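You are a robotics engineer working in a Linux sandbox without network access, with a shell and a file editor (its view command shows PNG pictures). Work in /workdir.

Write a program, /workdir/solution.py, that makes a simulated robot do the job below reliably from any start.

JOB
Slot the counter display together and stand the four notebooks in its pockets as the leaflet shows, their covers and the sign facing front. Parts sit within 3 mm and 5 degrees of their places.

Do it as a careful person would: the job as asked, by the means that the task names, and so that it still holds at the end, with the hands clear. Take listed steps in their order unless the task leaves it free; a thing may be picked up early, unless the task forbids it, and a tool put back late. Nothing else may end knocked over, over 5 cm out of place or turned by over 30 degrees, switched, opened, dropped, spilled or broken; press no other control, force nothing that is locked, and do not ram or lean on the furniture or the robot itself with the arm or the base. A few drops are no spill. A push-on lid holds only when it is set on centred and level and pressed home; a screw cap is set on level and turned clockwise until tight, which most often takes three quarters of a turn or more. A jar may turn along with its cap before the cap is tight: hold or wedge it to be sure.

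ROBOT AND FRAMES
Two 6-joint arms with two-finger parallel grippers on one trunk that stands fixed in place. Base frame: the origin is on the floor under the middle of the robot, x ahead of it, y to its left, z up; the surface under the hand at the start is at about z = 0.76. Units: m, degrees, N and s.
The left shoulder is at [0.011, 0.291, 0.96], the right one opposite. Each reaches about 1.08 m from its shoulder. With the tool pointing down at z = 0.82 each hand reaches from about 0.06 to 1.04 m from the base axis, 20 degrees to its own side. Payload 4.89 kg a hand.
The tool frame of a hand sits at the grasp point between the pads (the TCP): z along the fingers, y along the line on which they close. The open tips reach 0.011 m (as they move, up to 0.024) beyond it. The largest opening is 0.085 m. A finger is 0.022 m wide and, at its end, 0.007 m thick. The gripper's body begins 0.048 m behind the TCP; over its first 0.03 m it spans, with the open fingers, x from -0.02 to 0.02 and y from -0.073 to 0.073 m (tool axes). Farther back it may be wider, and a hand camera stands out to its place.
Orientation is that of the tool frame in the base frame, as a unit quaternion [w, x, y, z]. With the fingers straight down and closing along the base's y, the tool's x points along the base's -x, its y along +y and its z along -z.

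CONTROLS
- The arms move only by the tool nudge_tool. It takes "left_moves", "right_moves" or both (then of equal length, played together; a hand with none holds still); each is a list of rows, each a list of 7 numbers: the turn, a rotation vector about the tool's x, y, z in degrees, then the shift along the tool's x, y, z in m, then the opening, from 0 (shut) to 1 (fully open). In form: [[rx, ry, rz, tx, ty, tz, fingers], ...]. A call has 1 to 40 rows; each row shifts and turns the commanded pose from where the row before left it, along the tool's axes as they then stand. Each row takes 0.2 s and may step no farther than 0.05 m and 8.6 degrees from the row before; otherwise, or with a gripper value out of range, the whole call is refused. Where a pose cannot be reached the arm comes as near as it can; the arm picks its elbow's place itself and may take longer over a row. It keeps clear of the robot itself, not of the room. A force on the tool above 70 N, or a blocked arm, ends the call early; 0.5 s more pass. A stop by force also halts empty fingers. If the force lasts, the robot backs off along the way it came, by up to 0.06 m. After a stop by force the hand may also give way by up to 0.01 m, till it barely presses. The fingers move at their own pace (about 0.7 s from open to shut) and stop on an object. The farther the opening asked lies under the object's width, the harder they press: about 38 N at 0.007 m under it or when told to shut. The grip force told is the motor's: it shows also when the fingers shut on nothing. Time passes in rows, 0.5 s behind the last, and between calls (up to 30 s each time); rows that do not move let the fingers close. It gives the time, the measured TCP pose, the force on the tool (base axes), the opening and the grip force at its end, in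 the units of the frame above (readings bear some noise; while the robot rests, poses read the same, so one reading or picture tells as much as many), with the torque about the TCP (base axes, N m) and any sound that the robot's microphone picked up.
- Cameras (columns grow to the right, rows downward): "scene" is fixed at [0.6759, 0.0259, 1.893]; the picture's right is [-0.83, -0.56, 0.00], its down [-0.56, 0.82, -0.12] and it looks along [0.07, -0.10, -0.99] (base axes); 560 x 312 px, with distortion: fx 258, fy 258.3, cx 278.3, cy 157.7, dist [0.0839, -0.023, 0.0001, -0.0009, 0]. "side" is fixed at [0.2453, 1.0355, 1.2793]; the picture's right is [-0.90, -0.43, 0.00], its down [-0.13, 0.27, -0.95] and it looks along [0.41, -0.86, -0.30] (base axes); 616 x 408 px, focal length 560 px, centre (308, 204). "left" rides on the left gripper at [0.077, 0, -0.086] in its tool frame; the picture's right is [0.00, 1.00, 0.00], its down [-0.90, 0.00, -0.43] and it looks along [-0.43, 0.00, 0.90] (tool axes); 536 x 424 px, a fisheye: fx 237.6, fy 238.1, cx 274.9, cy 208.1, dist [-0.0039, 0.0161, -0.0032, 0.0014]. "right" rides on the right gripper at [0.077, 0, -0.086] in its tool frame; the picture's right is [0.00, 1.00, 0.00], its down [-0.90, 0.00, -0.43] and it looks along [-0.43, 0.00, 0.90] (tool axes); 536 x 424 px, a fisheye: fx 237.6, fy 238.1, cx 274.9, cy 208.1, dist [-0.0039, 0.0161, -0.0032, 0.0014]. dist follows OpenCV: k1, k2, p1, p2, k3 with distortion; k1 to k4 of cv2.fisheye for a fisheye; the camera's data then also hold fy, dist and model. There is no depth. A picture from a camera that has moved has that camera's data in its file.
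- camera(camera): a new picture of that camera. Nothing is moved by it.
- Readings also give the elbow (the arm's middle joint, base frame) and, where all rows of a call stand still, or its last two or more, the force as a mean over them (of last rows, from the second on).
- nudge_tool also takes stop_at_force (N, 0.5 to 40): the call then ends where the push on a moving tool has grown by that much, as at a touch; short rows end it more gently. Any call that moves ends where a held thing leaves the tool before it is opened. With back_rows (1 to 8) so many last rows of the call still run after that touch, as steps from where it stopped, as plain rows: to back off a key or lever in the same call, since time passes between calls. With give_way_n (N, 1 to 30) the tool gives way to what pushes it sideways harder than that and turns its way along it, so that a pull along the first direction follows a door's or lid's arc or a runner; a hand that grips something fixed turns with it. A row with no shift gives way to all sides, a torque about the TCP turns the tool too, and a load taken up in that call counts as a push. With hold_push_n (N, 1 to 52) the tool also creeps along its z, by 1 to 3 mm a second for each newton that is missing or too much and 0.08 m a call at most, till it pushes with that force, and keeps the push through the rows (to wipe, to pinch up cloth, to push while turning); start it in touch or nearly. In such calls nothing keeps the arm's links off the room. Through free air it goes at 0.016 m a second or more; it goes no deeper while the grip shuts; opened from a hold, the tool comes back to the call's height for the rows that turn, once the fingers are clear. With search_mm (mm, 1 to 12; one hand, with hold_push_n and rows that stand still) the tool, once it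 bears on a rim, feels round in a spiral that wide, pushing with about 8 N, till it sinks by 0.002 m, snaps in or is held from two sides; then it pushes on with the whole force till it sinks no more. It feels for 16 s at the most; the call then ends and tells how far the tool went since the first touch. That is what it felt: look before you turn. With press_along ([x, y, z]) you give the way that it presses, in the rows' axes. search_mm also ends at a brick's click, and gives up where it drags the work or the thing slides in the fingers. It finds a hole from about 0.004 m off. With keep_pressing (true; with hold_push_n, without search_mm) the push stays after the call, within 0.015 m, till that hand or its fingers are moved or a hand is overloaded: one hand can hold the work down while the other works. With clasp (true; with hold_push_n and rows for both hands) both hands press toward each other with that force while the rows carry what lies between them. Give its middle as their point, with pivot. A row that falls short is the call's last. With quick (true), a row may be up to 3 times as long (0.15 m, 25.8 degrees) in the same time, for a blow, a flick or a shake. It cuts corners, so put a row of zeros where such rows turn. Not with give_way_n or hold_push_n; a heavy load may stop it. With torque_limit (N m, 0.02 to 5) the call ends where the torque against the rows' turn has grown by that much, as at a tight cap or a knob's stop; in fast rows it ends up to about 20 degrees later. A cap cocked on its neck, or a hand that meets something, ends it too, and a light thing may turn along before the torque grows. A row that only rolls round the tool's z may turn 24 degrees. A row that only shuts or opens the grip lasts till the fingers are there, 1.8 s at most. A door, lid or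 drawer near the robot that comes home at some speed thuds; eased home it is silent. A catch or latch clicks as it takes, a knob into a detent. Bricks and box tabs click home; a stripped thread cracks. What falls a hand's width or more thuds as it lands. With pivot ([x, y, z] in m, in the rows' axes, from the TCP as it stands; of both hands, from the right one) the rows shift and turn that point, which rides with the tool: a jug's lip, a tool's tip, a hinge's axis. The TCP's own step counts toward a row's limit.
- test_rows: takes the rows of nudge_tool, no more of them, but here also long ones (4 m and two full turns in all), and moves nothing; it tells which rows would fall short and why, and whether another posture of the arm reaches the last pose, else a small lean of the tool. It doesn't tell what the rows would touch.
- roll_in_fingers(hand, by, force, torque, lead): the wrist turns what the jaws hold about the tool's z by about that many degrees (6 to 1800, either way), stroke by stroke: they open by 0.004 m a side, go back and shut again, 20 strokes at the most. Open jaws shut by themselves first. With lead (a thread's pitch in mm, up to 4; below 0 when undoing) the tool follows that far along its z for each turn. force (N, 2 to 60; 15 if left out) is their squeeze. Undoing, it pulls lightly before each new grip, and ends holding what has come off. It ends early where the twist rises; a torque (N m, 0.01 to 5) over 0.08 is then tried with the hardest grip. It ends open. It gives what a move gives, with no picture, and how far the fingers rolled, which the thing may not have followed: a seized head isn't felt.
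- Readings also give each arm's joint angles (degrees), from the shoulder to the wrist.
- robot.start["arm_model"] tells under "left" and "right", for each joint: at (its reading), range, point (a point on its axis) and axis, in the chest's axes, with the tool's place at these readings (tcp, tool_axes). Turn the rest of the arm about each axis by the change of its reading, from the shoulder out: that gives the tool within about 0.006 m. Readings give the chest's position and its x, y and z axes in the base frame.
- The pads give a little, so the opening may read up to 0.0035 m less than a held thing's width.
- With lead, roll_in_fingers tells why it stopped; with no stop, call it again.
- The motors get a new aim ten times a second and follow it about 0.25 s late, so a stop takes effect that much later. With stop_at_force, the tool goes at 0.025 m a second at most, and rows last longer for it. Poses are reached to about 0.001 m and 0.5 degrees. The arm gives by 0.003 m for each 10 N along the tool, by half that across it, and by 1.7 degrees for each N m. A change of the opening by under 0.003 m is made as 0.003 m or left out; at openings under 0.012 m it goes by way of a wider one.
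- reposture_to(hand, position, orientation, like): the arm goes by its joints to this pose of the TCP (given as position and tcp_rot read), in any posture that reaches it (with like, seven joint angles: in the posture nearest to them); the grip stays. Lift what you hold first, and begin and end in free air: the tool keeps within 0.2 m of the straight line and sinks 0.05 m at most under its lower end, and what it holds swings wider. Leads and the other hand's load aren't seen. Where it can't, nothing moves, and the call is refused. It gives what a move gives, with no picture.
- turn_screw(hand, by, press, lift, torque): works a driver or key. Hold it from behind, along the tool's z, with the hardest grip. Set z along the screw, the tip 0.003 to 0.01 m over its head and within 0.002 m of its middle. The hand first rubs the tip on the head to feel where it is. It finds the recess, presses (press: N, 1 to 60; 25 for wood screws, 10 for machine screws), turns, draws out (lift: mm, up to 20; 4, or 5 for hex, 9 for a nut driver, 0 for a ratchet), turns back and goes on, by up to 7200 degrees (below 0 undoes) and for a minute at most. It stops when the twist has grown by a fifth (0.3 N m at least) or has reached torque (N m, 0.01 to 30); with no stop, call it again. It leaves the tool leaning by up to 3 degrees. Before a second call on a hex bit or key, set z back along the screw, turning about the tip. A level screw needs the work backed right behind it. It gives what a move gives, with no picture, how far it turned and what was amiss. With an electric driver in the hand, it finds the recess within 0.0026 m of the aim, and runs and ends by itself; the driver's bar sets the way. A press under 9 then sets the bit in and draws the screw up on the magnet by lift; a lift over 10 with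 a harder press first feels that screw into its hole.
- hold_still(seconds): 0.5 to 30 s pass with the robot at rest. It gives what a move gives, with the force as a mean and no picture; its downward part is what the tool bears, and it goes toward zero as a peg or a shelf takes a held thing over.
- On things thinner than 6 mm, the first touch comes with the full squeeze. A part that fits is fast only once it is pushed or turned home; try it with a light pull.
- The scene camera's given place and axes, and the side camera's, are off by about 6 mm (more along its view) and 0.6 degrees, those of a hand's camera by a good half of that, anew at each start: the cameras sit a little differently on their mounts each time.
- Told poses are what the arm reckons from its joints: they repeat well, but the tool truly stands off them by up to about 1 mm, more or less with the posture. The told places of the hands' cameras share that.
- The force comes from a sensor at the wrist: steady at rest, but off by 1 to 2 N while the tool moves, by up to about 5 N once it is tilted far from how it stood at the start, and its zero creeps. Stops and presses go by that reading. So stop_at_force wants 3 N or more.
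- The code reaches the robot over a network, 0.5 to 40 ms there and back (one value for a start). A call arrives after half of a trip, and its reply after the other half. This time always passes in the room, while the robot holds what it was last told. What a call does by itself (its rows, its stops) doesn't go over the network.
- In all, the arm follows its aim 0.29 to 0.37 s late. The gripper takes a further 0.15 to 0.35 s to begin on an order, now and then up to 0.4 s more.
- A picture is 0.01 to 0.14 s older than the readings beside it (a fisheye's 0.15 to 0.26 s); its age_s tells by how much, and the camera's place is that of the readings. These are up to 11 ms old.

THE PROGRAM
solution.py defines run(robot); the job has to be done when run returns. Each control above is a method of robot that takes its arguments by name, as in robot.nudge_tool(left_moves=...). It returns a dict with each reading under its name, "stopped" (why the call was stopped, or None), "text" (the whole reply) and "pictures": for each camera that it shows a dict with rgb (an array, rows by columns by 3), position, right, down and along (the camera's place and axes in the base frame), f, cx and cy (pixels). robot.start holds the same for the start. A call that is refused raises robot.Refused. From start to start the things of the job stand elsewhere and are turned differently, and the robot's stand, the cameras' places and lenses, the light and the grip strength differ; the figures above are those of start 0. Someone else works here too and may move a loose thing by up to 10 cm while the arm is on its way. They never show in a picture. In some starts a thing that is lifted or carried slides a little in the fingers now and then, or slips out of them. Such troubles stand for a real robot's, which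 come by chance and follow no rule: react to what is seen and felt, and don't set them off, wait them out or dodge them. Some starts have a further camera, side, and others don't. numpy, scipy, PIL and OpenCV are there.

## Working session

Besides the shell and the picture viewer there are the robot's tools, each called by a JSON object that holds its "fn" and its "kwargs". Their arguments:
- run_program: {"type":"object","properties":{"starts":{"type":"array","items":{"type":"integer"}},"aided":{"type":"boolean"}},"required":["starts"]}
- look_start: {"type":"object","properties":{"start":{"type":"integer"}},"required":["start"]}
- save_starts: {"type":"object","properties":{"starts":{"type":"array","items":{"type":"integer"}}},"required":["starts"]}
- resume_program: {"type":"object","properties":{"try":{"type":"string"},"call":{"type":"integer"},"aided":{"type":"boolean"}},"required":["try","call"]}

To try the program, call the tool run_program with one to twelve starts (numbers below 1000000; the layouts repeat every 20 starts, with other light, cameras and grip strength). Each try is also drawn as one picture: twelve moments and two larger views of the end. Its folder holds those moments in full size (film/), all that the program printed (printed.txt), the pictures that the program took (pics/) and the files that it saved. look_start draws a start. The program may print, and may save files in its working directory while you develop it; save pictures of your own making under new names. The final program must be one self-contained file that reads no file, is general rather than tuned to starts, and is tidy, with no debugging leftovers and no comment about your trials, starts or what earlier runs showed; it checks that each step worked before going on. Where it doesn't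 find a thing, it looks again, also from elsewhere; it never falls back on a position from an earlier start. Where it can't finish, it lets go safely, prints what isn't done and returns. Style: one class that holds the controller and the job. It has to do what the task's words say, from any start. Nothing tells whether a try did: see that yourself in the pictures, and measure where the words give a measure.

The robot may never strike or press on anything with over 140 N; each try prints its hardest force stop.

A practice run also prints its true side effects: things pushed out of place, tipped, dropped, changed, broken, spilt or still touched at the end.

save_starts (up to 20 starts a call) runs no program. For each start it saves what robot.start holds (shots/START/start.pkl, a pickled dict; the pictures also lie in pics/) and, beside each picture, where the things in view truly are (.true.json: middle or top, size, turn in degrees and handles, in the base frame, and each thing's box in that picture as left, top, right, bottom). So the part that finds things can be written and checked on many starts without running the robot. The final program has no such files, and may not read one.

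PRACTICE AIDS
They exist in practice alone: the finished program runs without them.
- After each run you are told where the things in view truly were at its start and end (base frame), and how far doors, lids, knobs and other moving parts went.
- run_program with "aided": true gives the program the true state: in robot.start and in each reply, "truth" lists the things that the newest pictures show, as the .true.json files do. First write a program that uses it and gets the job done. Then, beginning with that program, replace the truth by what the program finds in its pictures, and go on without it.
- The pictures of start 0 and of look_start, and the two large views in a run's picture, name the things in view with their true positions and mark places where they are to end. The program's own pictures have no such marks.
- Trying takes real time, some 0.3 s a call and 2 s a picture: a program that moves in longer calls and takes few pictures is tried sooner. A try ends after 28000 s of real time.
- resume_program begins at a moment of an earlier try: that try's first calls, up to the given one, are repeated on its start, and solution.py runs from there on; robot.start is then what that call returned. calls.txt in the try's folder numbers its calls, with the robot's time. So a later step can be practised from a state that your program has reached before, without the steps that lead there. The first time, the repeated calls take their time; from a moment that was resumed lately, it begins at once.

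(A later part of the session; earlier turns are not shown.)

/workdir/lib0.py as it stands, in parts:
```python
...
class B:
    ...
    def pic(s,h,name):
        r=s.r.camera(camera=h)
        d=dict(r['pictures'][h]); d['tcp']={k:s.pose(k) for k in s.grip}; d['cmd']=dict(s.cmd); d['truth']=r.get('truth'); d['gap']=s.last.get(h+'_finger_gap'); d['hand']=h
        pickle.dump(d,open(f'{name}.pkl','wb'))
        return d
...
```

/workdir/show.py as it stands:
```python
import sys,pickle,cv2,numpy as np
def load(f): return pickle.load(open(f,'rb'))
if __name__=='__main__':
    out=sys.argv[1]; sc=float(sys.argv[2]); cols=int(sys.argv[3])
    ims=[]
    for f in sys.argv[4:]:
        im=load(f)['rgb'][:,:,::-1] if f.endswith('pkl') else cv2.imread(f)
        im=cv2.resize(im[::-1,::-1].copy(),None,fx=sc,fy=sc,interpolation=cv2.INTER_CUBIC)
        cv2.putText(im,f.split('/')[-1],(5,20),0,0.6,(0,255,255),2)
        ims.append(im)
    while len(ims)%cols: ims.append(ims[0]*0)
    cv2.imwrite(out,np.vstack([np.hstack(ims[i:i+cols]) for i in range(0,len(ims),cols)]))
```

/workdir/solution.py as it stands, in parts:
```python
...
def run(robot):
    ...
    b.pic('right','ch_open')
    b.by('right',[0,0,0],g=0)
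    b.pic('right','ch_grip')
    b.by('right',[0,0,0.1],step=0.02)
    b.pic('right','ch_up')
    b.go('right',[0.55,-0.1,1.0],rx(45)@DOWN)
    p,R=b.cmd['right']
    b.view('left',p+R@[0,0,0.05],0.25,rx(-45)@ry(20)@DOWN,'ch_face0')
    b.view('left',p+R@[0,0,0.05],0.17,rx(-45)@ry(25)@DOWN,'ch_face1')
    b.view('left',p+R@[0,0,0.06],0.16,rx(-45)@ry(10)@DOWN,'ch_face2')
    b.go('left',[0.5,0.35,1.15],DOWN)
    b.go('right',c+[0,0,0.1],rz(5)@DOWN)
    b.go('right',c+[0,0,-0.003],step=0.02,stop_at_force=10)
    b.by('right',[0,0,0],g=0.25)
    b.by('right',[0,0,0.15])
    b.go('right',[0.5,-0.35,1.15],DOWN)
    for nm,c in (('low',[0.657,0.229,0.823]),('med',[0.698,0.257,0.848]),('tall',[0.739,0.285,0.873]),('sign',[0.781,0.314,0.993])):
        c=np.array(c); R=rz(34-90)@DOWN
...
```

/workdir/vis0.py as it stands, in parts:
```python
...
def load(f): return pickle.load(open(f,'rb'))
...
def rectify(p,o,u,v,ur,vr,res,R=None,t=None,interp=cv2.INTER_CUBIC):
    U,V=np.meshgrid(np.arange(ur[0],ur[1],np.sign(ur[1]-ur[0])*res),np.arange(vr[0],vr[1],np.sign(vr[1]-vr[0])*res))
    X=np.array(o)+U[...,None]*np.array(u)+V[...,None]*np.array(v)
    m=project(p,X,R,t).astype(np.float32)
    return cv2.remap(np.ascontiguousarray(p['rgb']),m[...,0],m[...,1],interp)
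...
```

```bash
cd /workdir; R=runs/004_start9; cut -c1-230 $R/printed.txt | awk 'NR<8 || (NR>27 && NR<56) || /stopped/' | head -50; python3 show.py v/a.png 1.0 3 $R/ch_face?.pkl $R/low_face?.pkl $R/med_face1.pkl $R/tall_face1.pkl $R/tall_face0.pkl $R/ch_grip.pkl $R/ch_up.pkl $R/low_up.pkl
```

```text
go left [0.5  0.45 1.15] err [-0.2  0.2 -0.1] [0. 0. 0.] None F [0.3, 0.1, -0.3] T [-0.04, 0.04, 0.01] gap 0.0852 0.1 []
go right [ 0.7193 -0.03    0.9196] err [-0.1  0.4 -0.5] [ 0.    0.   -0.11] None F [-0.4, -0.4, 0.1] T [0.06, -0.05, -0.01] gap 0.0852 0.0 []
go right [ 0.7737 -0.03    0.8719] err [-0.2  0.1 -0. ] [ 0.11  0.15 -0.02] None F [-0.1, 0.0, 1.0] T [0.03, -0.09, -0.01] gap 0.0852 0.1 []
go right [ 0.7018 -0.03    0.8618] err [ 0.   0.1 -0.4] [-0.02 -0.07  0.11] None F [-0.5, 0.5, -0.7] T [-0.05, -0.07, -0.02] gap 0.0852 0.1 []
go right [ 0.7322 -0.0776  0.882 ] err [-0.   0.2  0.6] [ 0.07 -0.25  0.06] None F [-2.8, 0.1, -0.4] T [0.03, -0.36, -0.19] gap 0.0852 0.1 []
go right [0.7236 0.0147 0.9027] err [-0.   0.3  0.2] [ 0.08 -0.21  0.15] None F [1.1, 1.1, 0.5] T [-0.11, 0.15, -0.04] gap 0.0852 0.0 []
go right [ 0.7386 -0.0436  0.8926] err [ 0.4  0.9 -0.6] [ 0.15 -0.06 -0.1 ] None F [-0.5, 0.6, 0.8] T [-0.06, -0.06, -0.01] gap 0.0852 0.1 []
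go right [ 0.8149 -0.1987  0.924 ] err [ 0.5  0.5 -0.5] [0.23 0.01 0.16] None F [-0.4, 0.2, 0.6] T [-0.03, -0.04, 0.0] gap 0.0211 0.0 []
go right [ 0.8149 -0.1987  0.861 ] err [0.5 0.2 0.3] [0.23 0.01 0.16] None F [-0.1, 0.3, 0.8] T [-0.02, -0.01, 0.0] gap 0.0211 0.0 []
go right [ 0.8149 -0.1987  0.861 ] err [0.5 0.2 0.3] [0.23 0.01 0.16] None F [-0.4, 0.3, 0.7] T [-0.01, -0.06, 0.0] gap 0.0041 36.8 []
go right [ 0.8149 -0.1987  0.961 ] err [ 0.3  0.2 -0.5] [0.23 0.01 0.16] None F [-0.8, 0.5, 0.2] T [-0.06, -0.09, -0.03] gap 0.0041 36.3 []
go right [ 0.55 -0.1   1.  ] err [ 0.6  0.7 -0.8] [ 0.03  0.04 -0.11] None F [-3.8, 0.4, -2.0] T [0.17, -0.39, -0.41] gap 0.0041 36.7 []
go left [0.5689 0.0355 1.0648] err [-10.7   1.1  -3.7] [-0.01 -1.58 -0.04] None F [-0.3, -0.8, -1.1] T [-0.01, 0.02, 0.01] gap 0.0852 0.1 []
go left [ 0.5819 -0.0226  1.0067] err [-9.9  0.3 -2.9] [-0.12 -1.76 -0.03] None F [-0.4, -0.4, -1.1] T [-0.05, 0.01, 0.03] gap 0.0852 0.0 []
go left [ 0.5681 -0.0179  0.9972] err [-9.5  0.2 -3.3] [-0.06 -1.79  0.04] None F [-0.5, -1.3, -0.9] T [0.05, -0.04, 0.03] gap 0.0852 0.0 []
go left [0.5  0.35 1.15] err [-13.8   0.6  -6. ] [-0.11 -1.83  0.  ] None F [-0.3, 0.3, 0.4] T [-0.06, -0.06, 0.02] gap 0.0852 0.1 []
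go right [ 0.8149 -0.1987  0.964 ] err [0.1 0.5 0.2] [-0.11 -0.12 -0.19] None F [-0.6, 0.0, 0.4] T [0.0, -0.09, -0.01] gap 0.0041 36.6 []
go right [ 0.8149 -0.1987  0.861 ] err [0.1 0.2 0.2] [-0.11 -0.12 -0.07] None F [0.0, 0.1, 1.0] T [0.0, 0.0, 0.01] gap 0.0041 36.6 []
go right [ 0.8149 -0.1987  0.861 ] err [0.1 0.2 0.2] [-0.11 -0.12 -0.07] None F [0.0, -0.1, 0.7] T [0.01, 0.01, 0.01] gap 0.0209 0.1 []
go right [ 0.8149 -0.1987  1.011 ] err [ 0.2  0.4 -0.5] [-0.11 -0.12 -0.19] None F [-0.1, 0.2, 1.1] T [0.0, 0.01, -0.03] gap 0.0209 0.0 []
go right [ 0.5  -0.35  1.15] err [ 0.1  0.9 -0.5] [0.   0.11 0.  ] None F [-0.4, 0.5, 1.2] T [-0.06, -0.06, -0.02] gap 0.0209 0.0 []
go left [0.657 0.229 1.1  ] err [-12.1   0.7  -1.1] [-0.19 -1.58  0.05] None F [-0.7, 0.3, 0.4] T [-0.05, -0.1, -0.01] gap 0.0216 0.0 []
go left [0.657 0.229 0.863] err [-5.2  0.  -1. ] [-0.19 -1.58  0.05] None F [-0.1, 0.1, 0.0] T [-0.02, -0.01, 0.01] gap 0.0216 0.0 []
go left [0.657 0.229 0.823] err [-4.1  0.  -0.4] [-0.19 -1.58  0.05] None F [-0.3, 0.5, 0.8] T [-0.07, -0.04, 0.02] gap 0.0216 0.1 []
go left [0.657 0.229 0.823] err [-3.7  0.3 -0.3] [-0.15 -1.74  0.21] None F [1.9, 2.0, 0.7] T [-0.06, -0.15, 0.04] gap 0.0041 36.2 []
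go left [0.657 0.229 0.903] err [-6.6  0.3 -1. ] [-0.19 -1.58  0.05] None F [0.1, -0.1, -0.5] T [0.02, 0.0, 0.0] gap 0.0041 36.7 []
go left [0.55 0.15 1.1 ] err [-12.4   1.4  -3.8] [-0.19 -1.58  0.05] None F [0.3, 0.4, -0.6] T [-0.05, 0.03, 0.0] gap 0.0041 36.6 []
go left [0.5 0.1 1.1] err [-12.    1.2  -5.1] [-0.28 -1.58 -0.21] None F [-0.7, -0.5, -1.3] T [-0.01, -0.09, 0.05] gap 0.0041 36.7 []
go right [ 0.516  -0.0408  1.2019] err [ 0.2  0.4 -0.4] [-0.1  -0.03 -0.05] None F [-3.7, 0.6, 0.5] T [-0.08, -0.42, -0.36] gap 0.0209 0.1 []
go right [0.4466 0.0384 1.1262] err [ 0.4  0.8 -0. ] [-0.1  -0.03 -0.05] None F [-3.6, 0.5, -0.3] T [0.0, -0.35, -0.35] gap 0.0209 0.0 []
go right [0.6066 0.0384 1.1262] err [ 0.6  0.4 -0.5] [-0.1  -0.03 -0.05] None F [-3.6, 0.4, 0.0] T [-0.02, -0.36, -0.33] gap 0.0209 0.1 []
go right [ 0.5  -0.35  1.15] err [ 0.4  0.3 -0.3] [0.   0.23 0.  ] None F [-0.5, 0.9, 0.7] T [-0.13, -0.05, 0.0] gap 0.0209 0.0 []
go left [0.55 0.15 1.1 ] err [-11.9   1.3  -3.7] [-0.04 -1.54  0.15] None F [0.1, 0.1, -0.5] T [-0.02, -0.01, 0.01] gap 0.0041 36.8 []
go left [0.657 0.229 0.903] err [-6.5  0.6 -0.9] [-0.04 -1.54  0.15] None F [0.0, 0.0, -0.5] T [-0.02, -0.02, 0.01] gap 0.0041 37.0 []
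go left [0.657 0.229 0.823] err [-4.1  0.5 -0.3] [-0.19 -1.58  0.21] None F [0.3, 0.7, 1.1] T [-0.06, -0.01, 0.06] gap 0.0041 36.8 []
go left [0.698 0.257 0.848] err [-5.6  0.3 22.4] [-0.1  -1.9   0.15] stopped in row 4 (left hand): the force on the tool changed by as much as was asked; the commanded pose now lies on the row's line, as far along as the tool got 
go left [0.739 0.285 0.873] err [-0.4 -0.5 21.9] [-0.05 -0.1   0.05] stopped in row 4 (left hand): the force on the tool changed by as much as was asked; the commanded pose now lies on the row's line, as far along as the tool got 
go left [0.781 0.314 0.993] err [1.6 1.  6.4] [-0.1   0.05 -0.31] stopped in row 1 (left hand): the held thing left the tool; the commanded pose is now the measured one F [0.4, 0.1, 0.9] T [-0.04, 0.07, 0.02] gap 0.0276 27.0 ['sto
go left [0.781 0.314 0.993] err [0.9 0.4 6.7] [ 0.    0.   -0.05] stopped in row 5 (left hand): the force on the tool changed by as much as was asked; the commanded pose now lies on the row's line, as far along as the tool got F [
```

View /workdir/v/a.png

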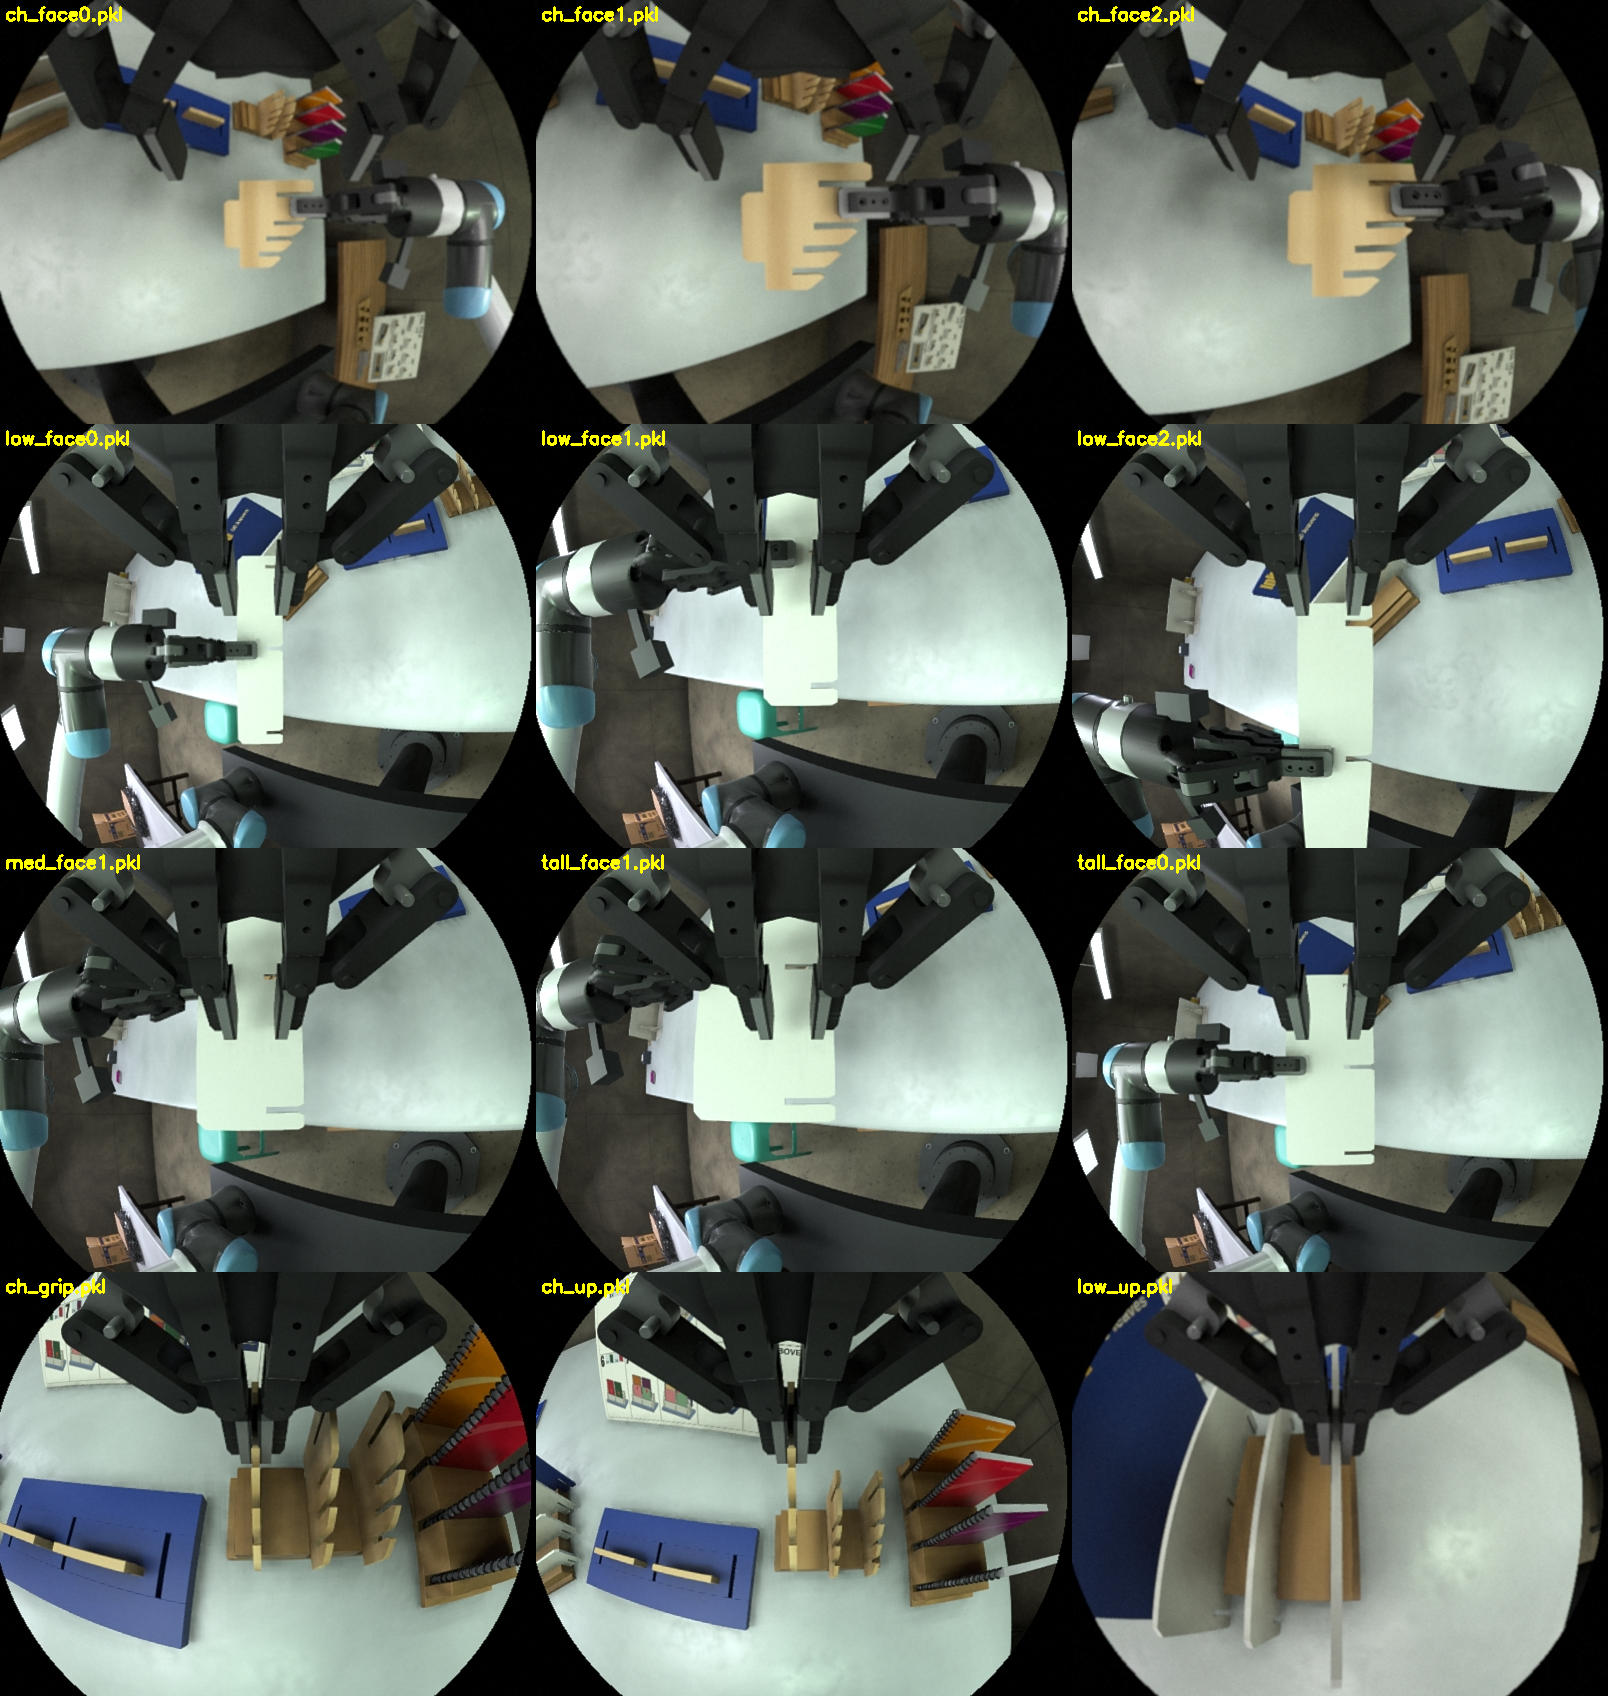

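```bash
cd /workdir; R=runs/004_start9; cut -c1-200 $R/printed.txt | sed -n '15,27p' | cut -c1-150; python3 -c "
from vis0 import *
R='runs/004_start9/'
def grid(im,ur,vr,res,step=0.01):
    im=im.copy()
    for k in range(-30,31):
        u=k*step; x=int(round((u-ur[0])/(ur[1]-ur[0])*im.shape[1])); y=int(round((u-vr[0])/(vr[1]-vr[0])*im.shape[0]))
        if 0<=x<im.shape[1]: cv2.line(im,(x,0),(x,8),(255,0,0),1); cv2.putText(im,str(k),(x-5,20),0,0.35,(255,0,0),1)
        if 0<=y<im.shape[0]: cv2.line(im,(0,y),(8,y),(255,0,0),1); cv2.putText(im,str(k),(10,y+4),0,0.35,(255,0,0),1)
    return im
ims=[]
for n in ('cal_right_01','cal_right_02'):
    p=load(R+n+'.pkl'); ur=(0.14,-0.14); vr=(0.07,-0.07)
    ims.append(grid(rectify(p,[0.75,-0.03,0.78],[0,1,0],[1,0,0],ur,vr,0.00025),ur,vr,0.00025))
cv2.imwrite('v/a.png',np.vstack(ims)[:,:,::-1])
"
```

```text
go left [ 0.7193 -0.03    0.9196] err [-0.3  0.1 -0.7] [0. 0. 0.] None F [-0.1, 0.1, 0.1] T [-0.01, -0.01, 0.02] gap 0.0852 0.1 []
go left [ 0.7737 -0.03    0.8719] err [-5.   0.8  2.6] [-0.23 -1.94  0.04] None F [1.3, -0.3, -0.3] T [0.06, 0.16, 0.03] gap 0.0852 0.0 []
go left [ 0.7018 -0.03    0.8618] err [-5.4  0.3  1. ] [-0.3  -1.93  0.29] None F [-0.6, 0.2, 0.2] T [-0.02, -0.07, -0.04] gap 0.0852 0.0 []
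go left [0.7322 0.0176 0.882 ] err [-5.3  0.3  2.1] [-0.29 -1.75  0.04] None F [-0.6, -0.8, -0.8] T [0.08, -0.09, 0.02] gap 0.0852 0.1 []
go left [ 0.7236 -0.0747  0.9027] err [-6.6  0.3  1.4] [-0.42 -1.94 -0.23] None F [0.8, 0.1, 0.1] T [-0.05, 0.1, 0.06] gap 0.0852 0.0 []
go left [ 0.7386 -0.0436  0.8926] err [-5.9 -0.1  1.9] [ 0.05 -2.   -0.05] None F [-0.1, -0.3, -0.6] T [0.03, -0.03, 0.01] gap 0.0852 0.0 []
go left [ 0.75   -0.0478  0.8926] err [-6.2  0.1  2.7] [-0.24 -1.86 -0.16] None F [-0.5, 0.1, 0.0] T [-0.03, -0.07, 0.01] gap 0.0852 0.1 []
go left [0.743  0.0141 0.8745] err [-5.7  0.4  2. ] [ 0.09 -1.92  0.24] None F [-0.2, -0.1, 0.0] T [0.02, -0.04, 0.0] gap 0.0852 0.1 []
go left [ 0.7409 -0.08    0.8745] err [-5.3  0.5  1.6] [ 0.   -1.83  0.  ] None F [0.0, 0.4, 0.1] T [-0.06, 0.0, 0.01] gap 0.0852 0.0 []
go left [ 0.7386 -0.0164  0.8926] err [-6.  -0.1  1.5] [-0.26 -1.9   0.1 ] None F [0.1, -0.4, -0.4] T [0.05, -0.01, 0.01] gap 0.0852 0.1 []
go left [ 0.75   -0.0122  0.8926] err [-6.1  0.3  2. ] [ 0.08 -1.86  0.16] None F [-0.5, -0.1, -0.4] T [0.0, -0.08, 0.01] gap 0.0852 0.1 []
go left [ 0.6763 -0.03    1.0099] err [-9.5  0.  -0.8] [ 0.11 -1.83 -0.34] None F [0.1, 0.0, -0.7] T [0.0, 0.02, 0.0] gap 0.0852 0.1 []
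go left [0.5  0.35 1.15] err [-13.9   0.8  -6.3] [ 0.11 -1.83 -0.34] None F [0.4, 0.0, 0.0] T [0.0, 0.03, -0.01] gap 0.0852 0.0 []
```

View /workdir/v/a.png

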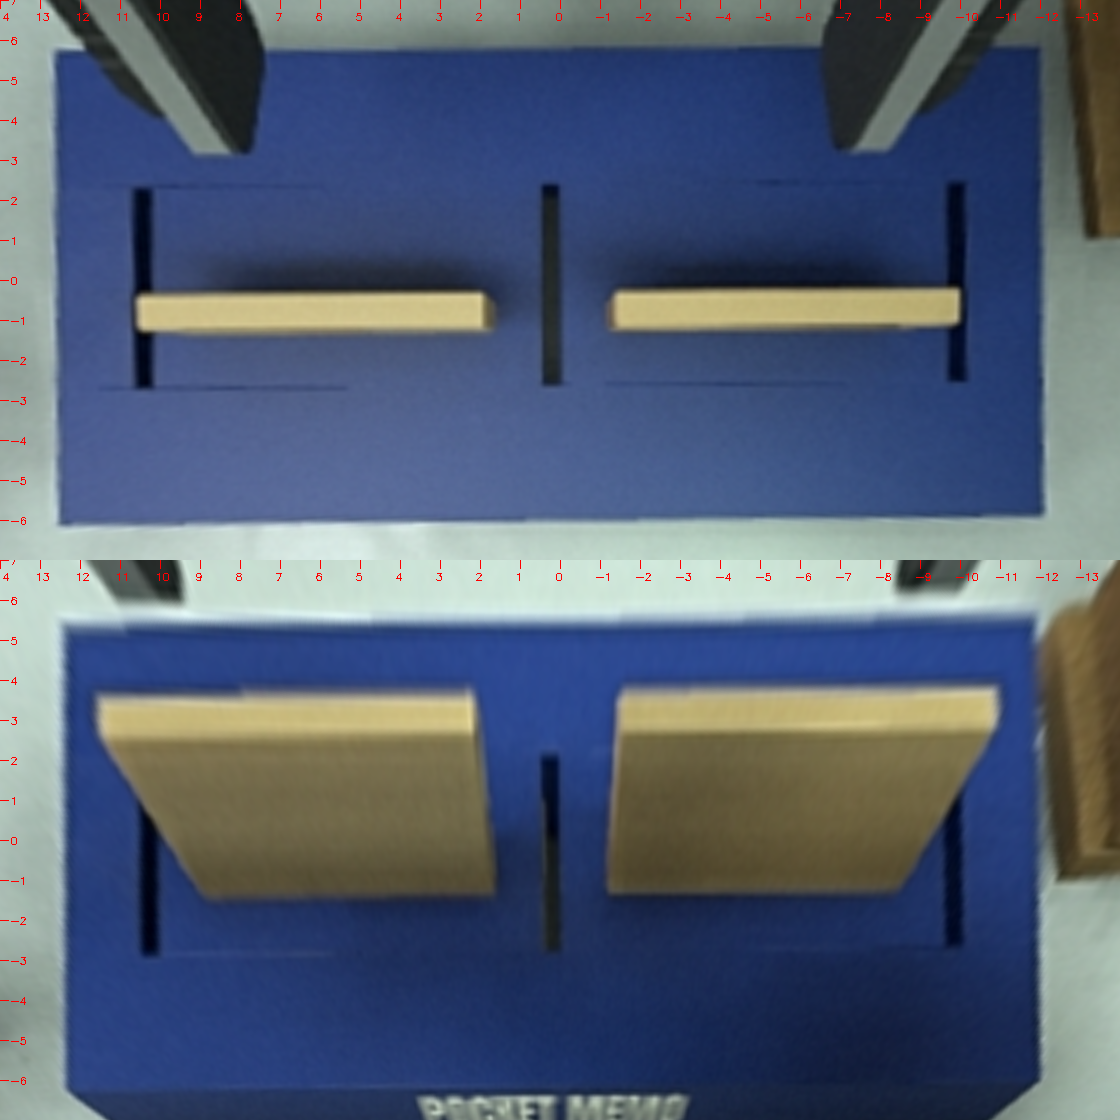

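```bash
cd /workdir; cat > fit0.py <<'EOF'
import numpy as np, cv2
from types import SimpleNamespace as NS
from scipy.spatial.transform import Rotation as Rot
from vis0 import load
def frame(p=(0,0,0),R=None):
    T=np.eye(4); T[:3,3]=p
    if R is not None: T[:3,:3]=R
    return T
def inv(T): return frame(-T[:3,:3].T@T[:3,3],T[:3,:3].T)
def apply(T,X): return np.asarray(X)@T[:3,:3].T+T[:3,3]
def twist(d): return frame(d[:3],Rot.from_rotvec(d[3:]).as_matrix())
def proj(p,c):
    d=p['dist']; r=np.hypot(c[...,0],c[...,1])+1e-12; th=np.arctan2(r,c[...,2]); t2=th*th
    s=th*(1+t2*(d[0]+t2*(d[1]+t2*(d[2]+t2*d[3]))))/r
    return np.stack([p['f']*c[...,0]*s+p['cx'],p['fy']*c[...,1]*s+p['cy']],-1)
def prism(poly,y0,y1,T=np.eye(4)):
    poly=np.array(poly,float); E=[]
    for a,b in zip(poly,np.roll(poly,-1,0)):
        for y in (y0,y1): E.append([[a[0],y,a[1]],[b[0],y,b[1]]])
        E.append([[a[0],y0,a[1]],[a[0],y1,a[1]]])
    lo=np.array([poly[:,0].min(),y0,poly[:,1].min()]); hi=np.array([poly[:,0].max(),y1,poly[:,1].max()])
    mask=None
    if len(poly)>4:
        mask=np.zeros((int((hi[2]-lo[2])/2e-4)+2,int((hi[0]-lo[0])/2e-4)+2),np.uint8)
        cv2.fillPoly(mask,[np.round((poly-lo[[0,2]])/2e-4).astype(np.int32)],1); mask=cv2.erode(mask,np.ones((3,3)),borderValue=0)
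    return NS(edges=apply(T,np.array(E)),solids=[NS(T=T,lo=lo+2e-4,hi=hi-2e-4,mask=mask)])
def box(lo,hi): return prism([(lo[0],lo[2]),(hi[0],lo[2]),(hi[0],hi[2]),(lo[0],hi[2])],lo[1],hi[1])
def join(*S,extra=()):
    return NS(edges=np.concatenate([s.edges for s in S]+([np.array(extra)] if len(extra) else [])),solids=[o for s in S for o in s.solids])
def samples(sh,step=0.003):
    X=[];D=[];I=[]
    for i,(a,b) in enumerate(sh.edges):
        L=np.linalg.norm(b-a); n=max(1,int((L-0.002)/step)); t=(0.001+(np.arange(n)+0.5)/n*(L-0.002))/L
        X.append(a+t[:,None]*(b-a)); D.append(np.tile((b-a)/L,(n,1))); I+=[i]*n
    return np.concatenate(X),np.concatenate(D),np.array(I)
def hidden(eye,X,bodies):
    H=np.zeros(len(X),bool)
    for b in bodies:
        for o in b.shape.solids:
            Ti=inv(b.T@o.T); e=apply(Ti,eye); d=apply(Ti,X)-e; d[np.abs(d)<1e-9]=1e-9
            t0=(o.lo-e)/d; t1=(o.hi-e)/d
            a=np.maximum(np.minimum(t0,t1).max(1),0); z=np.minimum(np.maximum(t0,t1).min(1),1)
            k=np.nonzero(a<z)[0]
            if o.mask is not None and len(k):
                t=a[k,None]+(z-a)[k,None]*np.linspace(0,1,30)
                u=((e[0]+t*d[k,0:1]-o.lo[0])/2e-4+1.5).astype(int); w=((e[2]+t*d[k,2:3]-o.lo[2])/2e-4+1.5).astype(int)
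                k=k[o.mask[np.clip(w,0,o.mask.shape[0]-1),np.clip(u,0,o.mask.shape[1]-1)].any(1)]
            H[k]=True
    return H
def match(v,C,b,bodies,reach):
    X,D,I=samples(b.shape); Xw=apply(b.T,X); Dw=D@b.T[:3,:3].T; Ci=inv(C)
    u=proj(v.pic,apply(Ci,Xw)); t=proj(v.pic,apply(Ci,Xw+1e-4*Dw))-u; L=np.linalg.norm(t,axis=1); t/=L[:,None]; n=t[:,::-1]*[1,-1]
    h,w=v.img.shape[:2]
    ok=~hidden(C[:3,3],Xw,bodies)&(u[:,0]>6)&(u[:,0]<w-6)&(u[:,1]>6)&(u[:,1]<h-6)&(np.hypot(u[:,0]-v.pic['cx'],u[:,1]-v.pic['cy'])<255)&(L>0.02)
    X,I,u,t,n=X[ok],I[ok],u[ok],t[ok],n[ok]
    s=np.arange(-reach-1,reach+1.01,0.25)
    if not len(X): return X,I,u,n,np.zeros(0)
    P=0
    for a in (-1,0,1):
        m=(u[:,None]+s[:,None]*n[:,None]+a*t[:,None]).astype(np.float32)
        P=P+cv2.remap(v.img,m[...,0],m[...,1],cv2.INTER_CUBIC)/3
    G=np.linalg.norm(P[:,4:]-P[:,:-4],axis=2); s=s[2:-2]
    pk=(G[:,1:-1]>=G[:,:-2])&(G[:,1:-1]>G[:,2:])
    sc=np.where(pk,G[:,1:-1]*np.exp(-0.5*(s[1:-1]/reach*1.5)**2),0); j=sc.argmax(1)+1; r=np.arange(len(X))
    g0,g1,g2=G[r,j-1],G[r,j],G[r,j+1]
    off=s[j]+0.25*0.5*(g0-g2)/np.minimum(g0-2*g1+g2,-1e-6)
    k=(sc.max(1)>0)&(g1>10)
    return X[k],I[k],(u+off[:,None]*n)[k],n[k],g1[k]
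def mkview(f):
    p=load(f); R=np.array([p['right'],p['down'],p['along']]).T; U,_,V=np.linalg.svd(R)
    return NS(pic=p,C=frame(p['position'],U@V),img=p['rgb'].astype(np.float32),hand=p['hand'],name=f)
def draw(v,C,bodies,sc=3,crop=True):
    im=cv2.resize(v.pic['rgb'][:,:,::-1],None,fx=sc,fy=sc,interpolation=cv2.INTER_CUBIC); U=[]
    for b in bodies:
        X=apply(b.T,samples(b.shape,0.002)[0]); X=X[~hidden(C[:3,3],X,bodies)]
        u=(proj(v.pic,apply(inv(C),X))+0.5)*sc-0.5; U.append(u)
        for q in u: cv2.circle(im,(int(q[0]*16),int(q[1]*16)),10,(0,0,255),-1,cv2.LINE_AA,4)
    U=np.concatenate(U); lo=np.maximum(U.min(0)-20,0).astype(int); hi=(U.max(0)+20).astype(int)
    return im[lo[1]:hi[1],lo[0]:hi[0]] if crop else im
def base_shape(L=0.125,W=0.06,H=0.02,sy=0.103,sw=0.0023,sl=0.0253,r0=-0.013,r1=-0.005,ra=0.015,rb=0.088,rh=0.05):
    ex=[]
    for y in (-sy,0,sy):
        c=[(-sl,y-sw,H),(sl,y-sw,H),(sl,y+sw,H),(-sl,y+sw,H)]
        ex+=[[c[i],c[(i+1)%4]] for i in range(4)]
    return join(box((-W,-L,0),(W,L,H)),box((r0,ra,H),(r1,rb,rh)),box((r0,-rb,H),(r1,-ra,rh)),extra=ex)
def mosaic(ims,cols):
    h=max(i.shape[0] for i in ims); w=max(i.shape[1] for i in ims)
    ims=[cv2.copyMakeBorder(i,0,h-i.shape[0],0,w-i.shape[1],0) for i in ims]
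    while len(ims)%cols: ims.append(ims[0]*0)
    return np.vstack([np.hstack(ims[i:i+cols]) for i in range(0,len(ims),cols)])
EOF
cat > cal0.py <<'EOF'
from fit0 import *
import glob,pickle
from scipy.optimize import least_squares
np.set_printoptions(precision=2,suppress=True,linewidth=160)
names='L W H sy sw sl r0 r1 ra rb rh'.split(); g0=np.array([.125,.06,.02,.103,.0023,.0253,-.013,-.005,.015,.088,.05])
out={}
for h in ('right','left'):
    V=[mkview(f) for f in sorted(glob.glob(f'runs/004_start9/cal_{h}_*.pkl'))]
    x=np.zeros(12+len(g0)+6*len(V)); T0=frame((0.75,-0.03,0.76))
    cam=lambda x,i: V[i].C@twist(x[:6])@twist(x[23+6*i:29+6*i])
    for it,reach in enumerate((8,8,5,4,3,2,2,1.5,1.5)):
        sh=base_shape(*(g0+x[12:23])); b=NS(shape=sh,T=T0@twist(x[6:12]))
        M=[match(v,cam(x,i),b,[b],reach) for i,v in enumerate(V)]
        if it<2: M=[[a[(m[1]<12)] for a in m] for m in M]
        fr=[np.einsum('ij,ij->i',m[0]-sh.edges[m[1],0],sh.edges[m[1],1]-sh.edges[m[1],0])/np.sum((sh.edges[m[1],1]-sh.edges[m[1],0])**2,1) for m in M]
        def res(x,split=False):
            E=base_shape(*(g0+x[12:23])).edges; T=T0@twist(x[6:12]); R=[]
            for i,(v,m,f) in enumerate(zip(V,M,fr)):
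                X=E[m[1],0]+f[:,None]*(E[m[1],1]-E[m[1],0])
                R.append(np.sum((proj(v.pic,apply(inv(cam(x,i))@T,X))-m[2])*m[3],1))
            if split: return R
            R=np.concatenate(R); s=max(0.25,reach/5); R=np.sign(R)*np.sqrt(np.log1p((R/s)**2))*0.3
            return np.r_[R,x[:3]/0.004,x[3:6]/0.007,x[12:23]/(1e-5 if it<4 else 0.003),x[23:]/np.tile([3e-4]*3+[1e-3]*3,len(V))/(0.1 if it<3 else 1)]
        x=least_squares(res,x,x_scale=1e-3,max_nfev=8).x
    print(h,'mount',x[:3]*1000,np.degrees(x[3:6]),'base',x[6:9]*1000,np.degrees(x[9:12]))
    print({n:round(float(v)*1000,2) for n,v in zip(names,g0+x[12:23])})
    for i,r in enumerate(res(x,True)): print(len(r),'%.2f'%np.median(np.abs(r)),x[23+6*i:26+6*i]*1000,np.degrees(x[26+6*i:29+6*i]))
    out[h]=twist(x[:6])
    if h=='right': cv2.imwrite('v/a.png',mosaic([draw(V[i],cam(x,i),[b],2.5) for i in (1,2,3,5)],2))
pickle.dump(out,open('mount9.pkl','wb'))
EOF
time python3 cal0.py
```

```text
right mount [-1.72  0.42 -1.62] [-0.17 -0.31  0.38] base [-0.03 -0.44  1.6 ] [ 0.05 -0.22  0.05]
{'L': 124.72, 'W': 59.81, 'H': 17.29, 'sy': 102.93, 'sw': 2.31, 'sl': 25.28, 'r0': -11.59, 'r1': -4.03, 'ra': 14.24, 'rb': 88.67, 'rh': 46.9}
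618 0.19 [ 0.06 -0.04 -0.03] [-0.    0.   -0.01]
487 0.17 [-0.01 -0.08  0.29] [ 0.01 -0.    0.01]
591 0.18 [-0.12  0.05 -0.06] [-0.02 -0.01  0.  ]
594 0.15 [-0.03  0.02 -0.09] [-0.01 -0.    0.02]
590 0.17 [-0.03 -0.01 -0.01] [-0.01  0.    0.  ]
608 0.08 [-0.09  0.02 -0.14] [ 0.   -0.01 -0.03]
521 0.17 [-0.01 -0.05  0.09] [ 0.01  0.02 -0.  ]
628 0.12 [ 0.08  0.04 -0.29] [ 0.01 -0.02 -0.  ]
601 0.17 [0.01 0.08 0.22] [ 0.   -0.02  0.03]
602 0.07 [ 0.11 -0.05  0.11] [ 0.02  0.02 -0.01]
523 0.20 [-0.09 -0.01 -0.15] [ 0.   -0.02 -0.01]
630 0.17 [0.1  0.04 0.03] [-0.01  0.03 -0.01]
left mount [ 1.31  0.77 -3.45] [-0.28  0.15  0.09] base [-0.32  0.25  3.02] [ 0.03 -0.44 -0.06]
{'L': 124.81, 'W': 59.68, 'H': 17.01, 'sy': 103.19, 'sw': 2.08, 'sl': 25.05, 'r0': -11.59, 'r1': -3.52, 'ra': 14.1, 'rb': 89.13, 'rh': 46.85}
556 0.16 [ 0.05 -0.2  -0.06] [0.03 0.01 0.  ]
486 0.21 [-0.28  0.67 -0.76] [-0.1  -0.05 -0.01]
568 0.24 [-0.09  0.04  0.02] [-0.04 -0.02  0.01]
564 0.18 [-0.11 -0.19  0.28] [ 0.03 -0.01  0.02]
549 0.16 [ 0.06 -0.13  0.05] [ 0.01  0.02 -0.  ]
607 0.20 [0.03 0.13 0.08] [-0.    0.01 -0.02]
464 0.15 [ 0.16 -0.08  0.27] [0.01 0.04 0.  ]
630 0.20 [ 0.09  0.07 -0.13] [ 0.01  0.   -0.  ]
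552 0.16 [ 0.12 -0.09  0.17] [0.03 0.01 0.01]
601 0.18 [ 0.06 -0.02  0.09] [ 0.01  0.   -0.01]
476 0.15 [-0.08 -0.1   0.05] [ 0.01 -0.03 -0.01]
603 0.16 [ 0.01 -0.1  -0.1 ] [0.02 0.   0.01]
real	0m56.504s
user	1m4.036s
sys	0m0.902s
```

View /workdir/v/a.png

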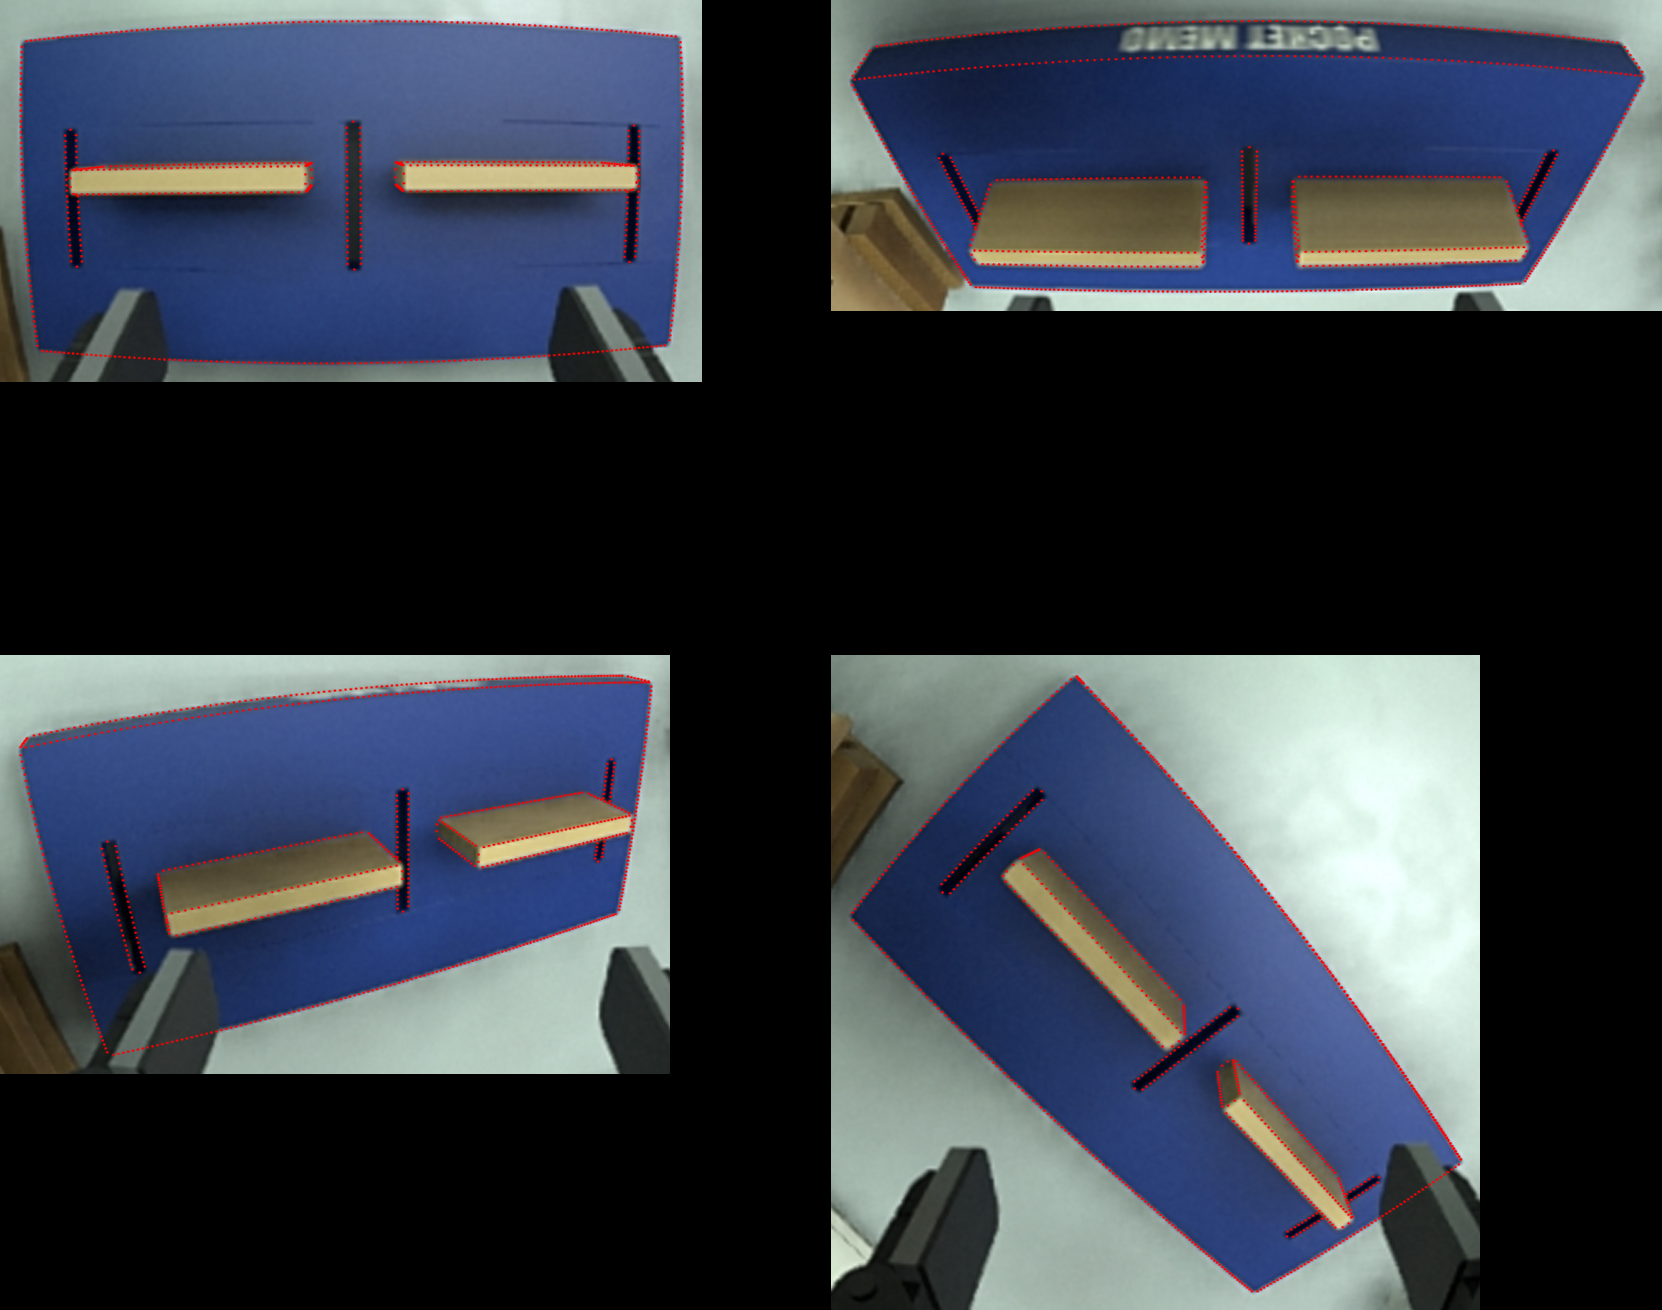

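```bash
cd /workdir; cat > rect0.py <<'EOF'
from fit0 import *
import pickle
MT=pickle.load(open('mount9.pkl','rb'))
def rect(v,T,ur,vr,res,y=0.0,C=None):
    C=v.C@MT[v.hand] if C is None else C
    U,W=np.meshgrid(np.arange(ur[0],ur[1],np.sign(ur[1]-ur[0])*res),np.arange(vr[0],vr[1],np.sign(vr[1]-vr[0])*res))
    X=np.stack([U,U*0+y,W],-1); m=proj(v.pic,apply(inv(C)@T,X)).astype(np.float32)
    im=cv2.remap(np.ascontiguousarray(v.pic['rgb'][:,:,::-1]),m[...,0],m[...,1],cv2.INTER_CUBIC); ov=im.copy()
    for k in range(-30,31):
        u=k*0.01; x=int(round((u-ur[0])/(ur[1]-ur[0])*im.shape[1])); yy=int(round((u-vr[0])/(vr[1]-vr[0])*im.shape[0]))
        if 0<=x<im.shape[1]: cv2.line(ov,(x,0),(x,5000),(0,0,255),1); cv2.putText(im,str(k),(x+2,12),0,0.4,(0,0,255),1)
        if 0<=yy<im.shape[0]: cv2.line(ov,(0,yy),(5000,yy),(0,0,255),1); cv2.putText(im,str(k),(2,yy-2),0,0.4,(0,0,255),1)
    return cv2.addWeighted(im,0.75,ov,0.25,0)
if __name__=='__main__':
    R='runs/004_start9/'
    ims=[]
    for n in ('ch_face1','ch_face2'):
        v=mkview(R+n+'.pkl'); T=frame(*v.pic['tcp']['right'])@frame((0.015,0,0.093),np.diag([-1,1,-1]))
        ims.append(rect(v,T,(-0.055,0.055),(0.11,-0.01),0.000125,0.002))
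    cv2.imwrite('v/a.png',np.hstack(ims))
EOF
python3 rect0.py
```

```text
(no output)
```

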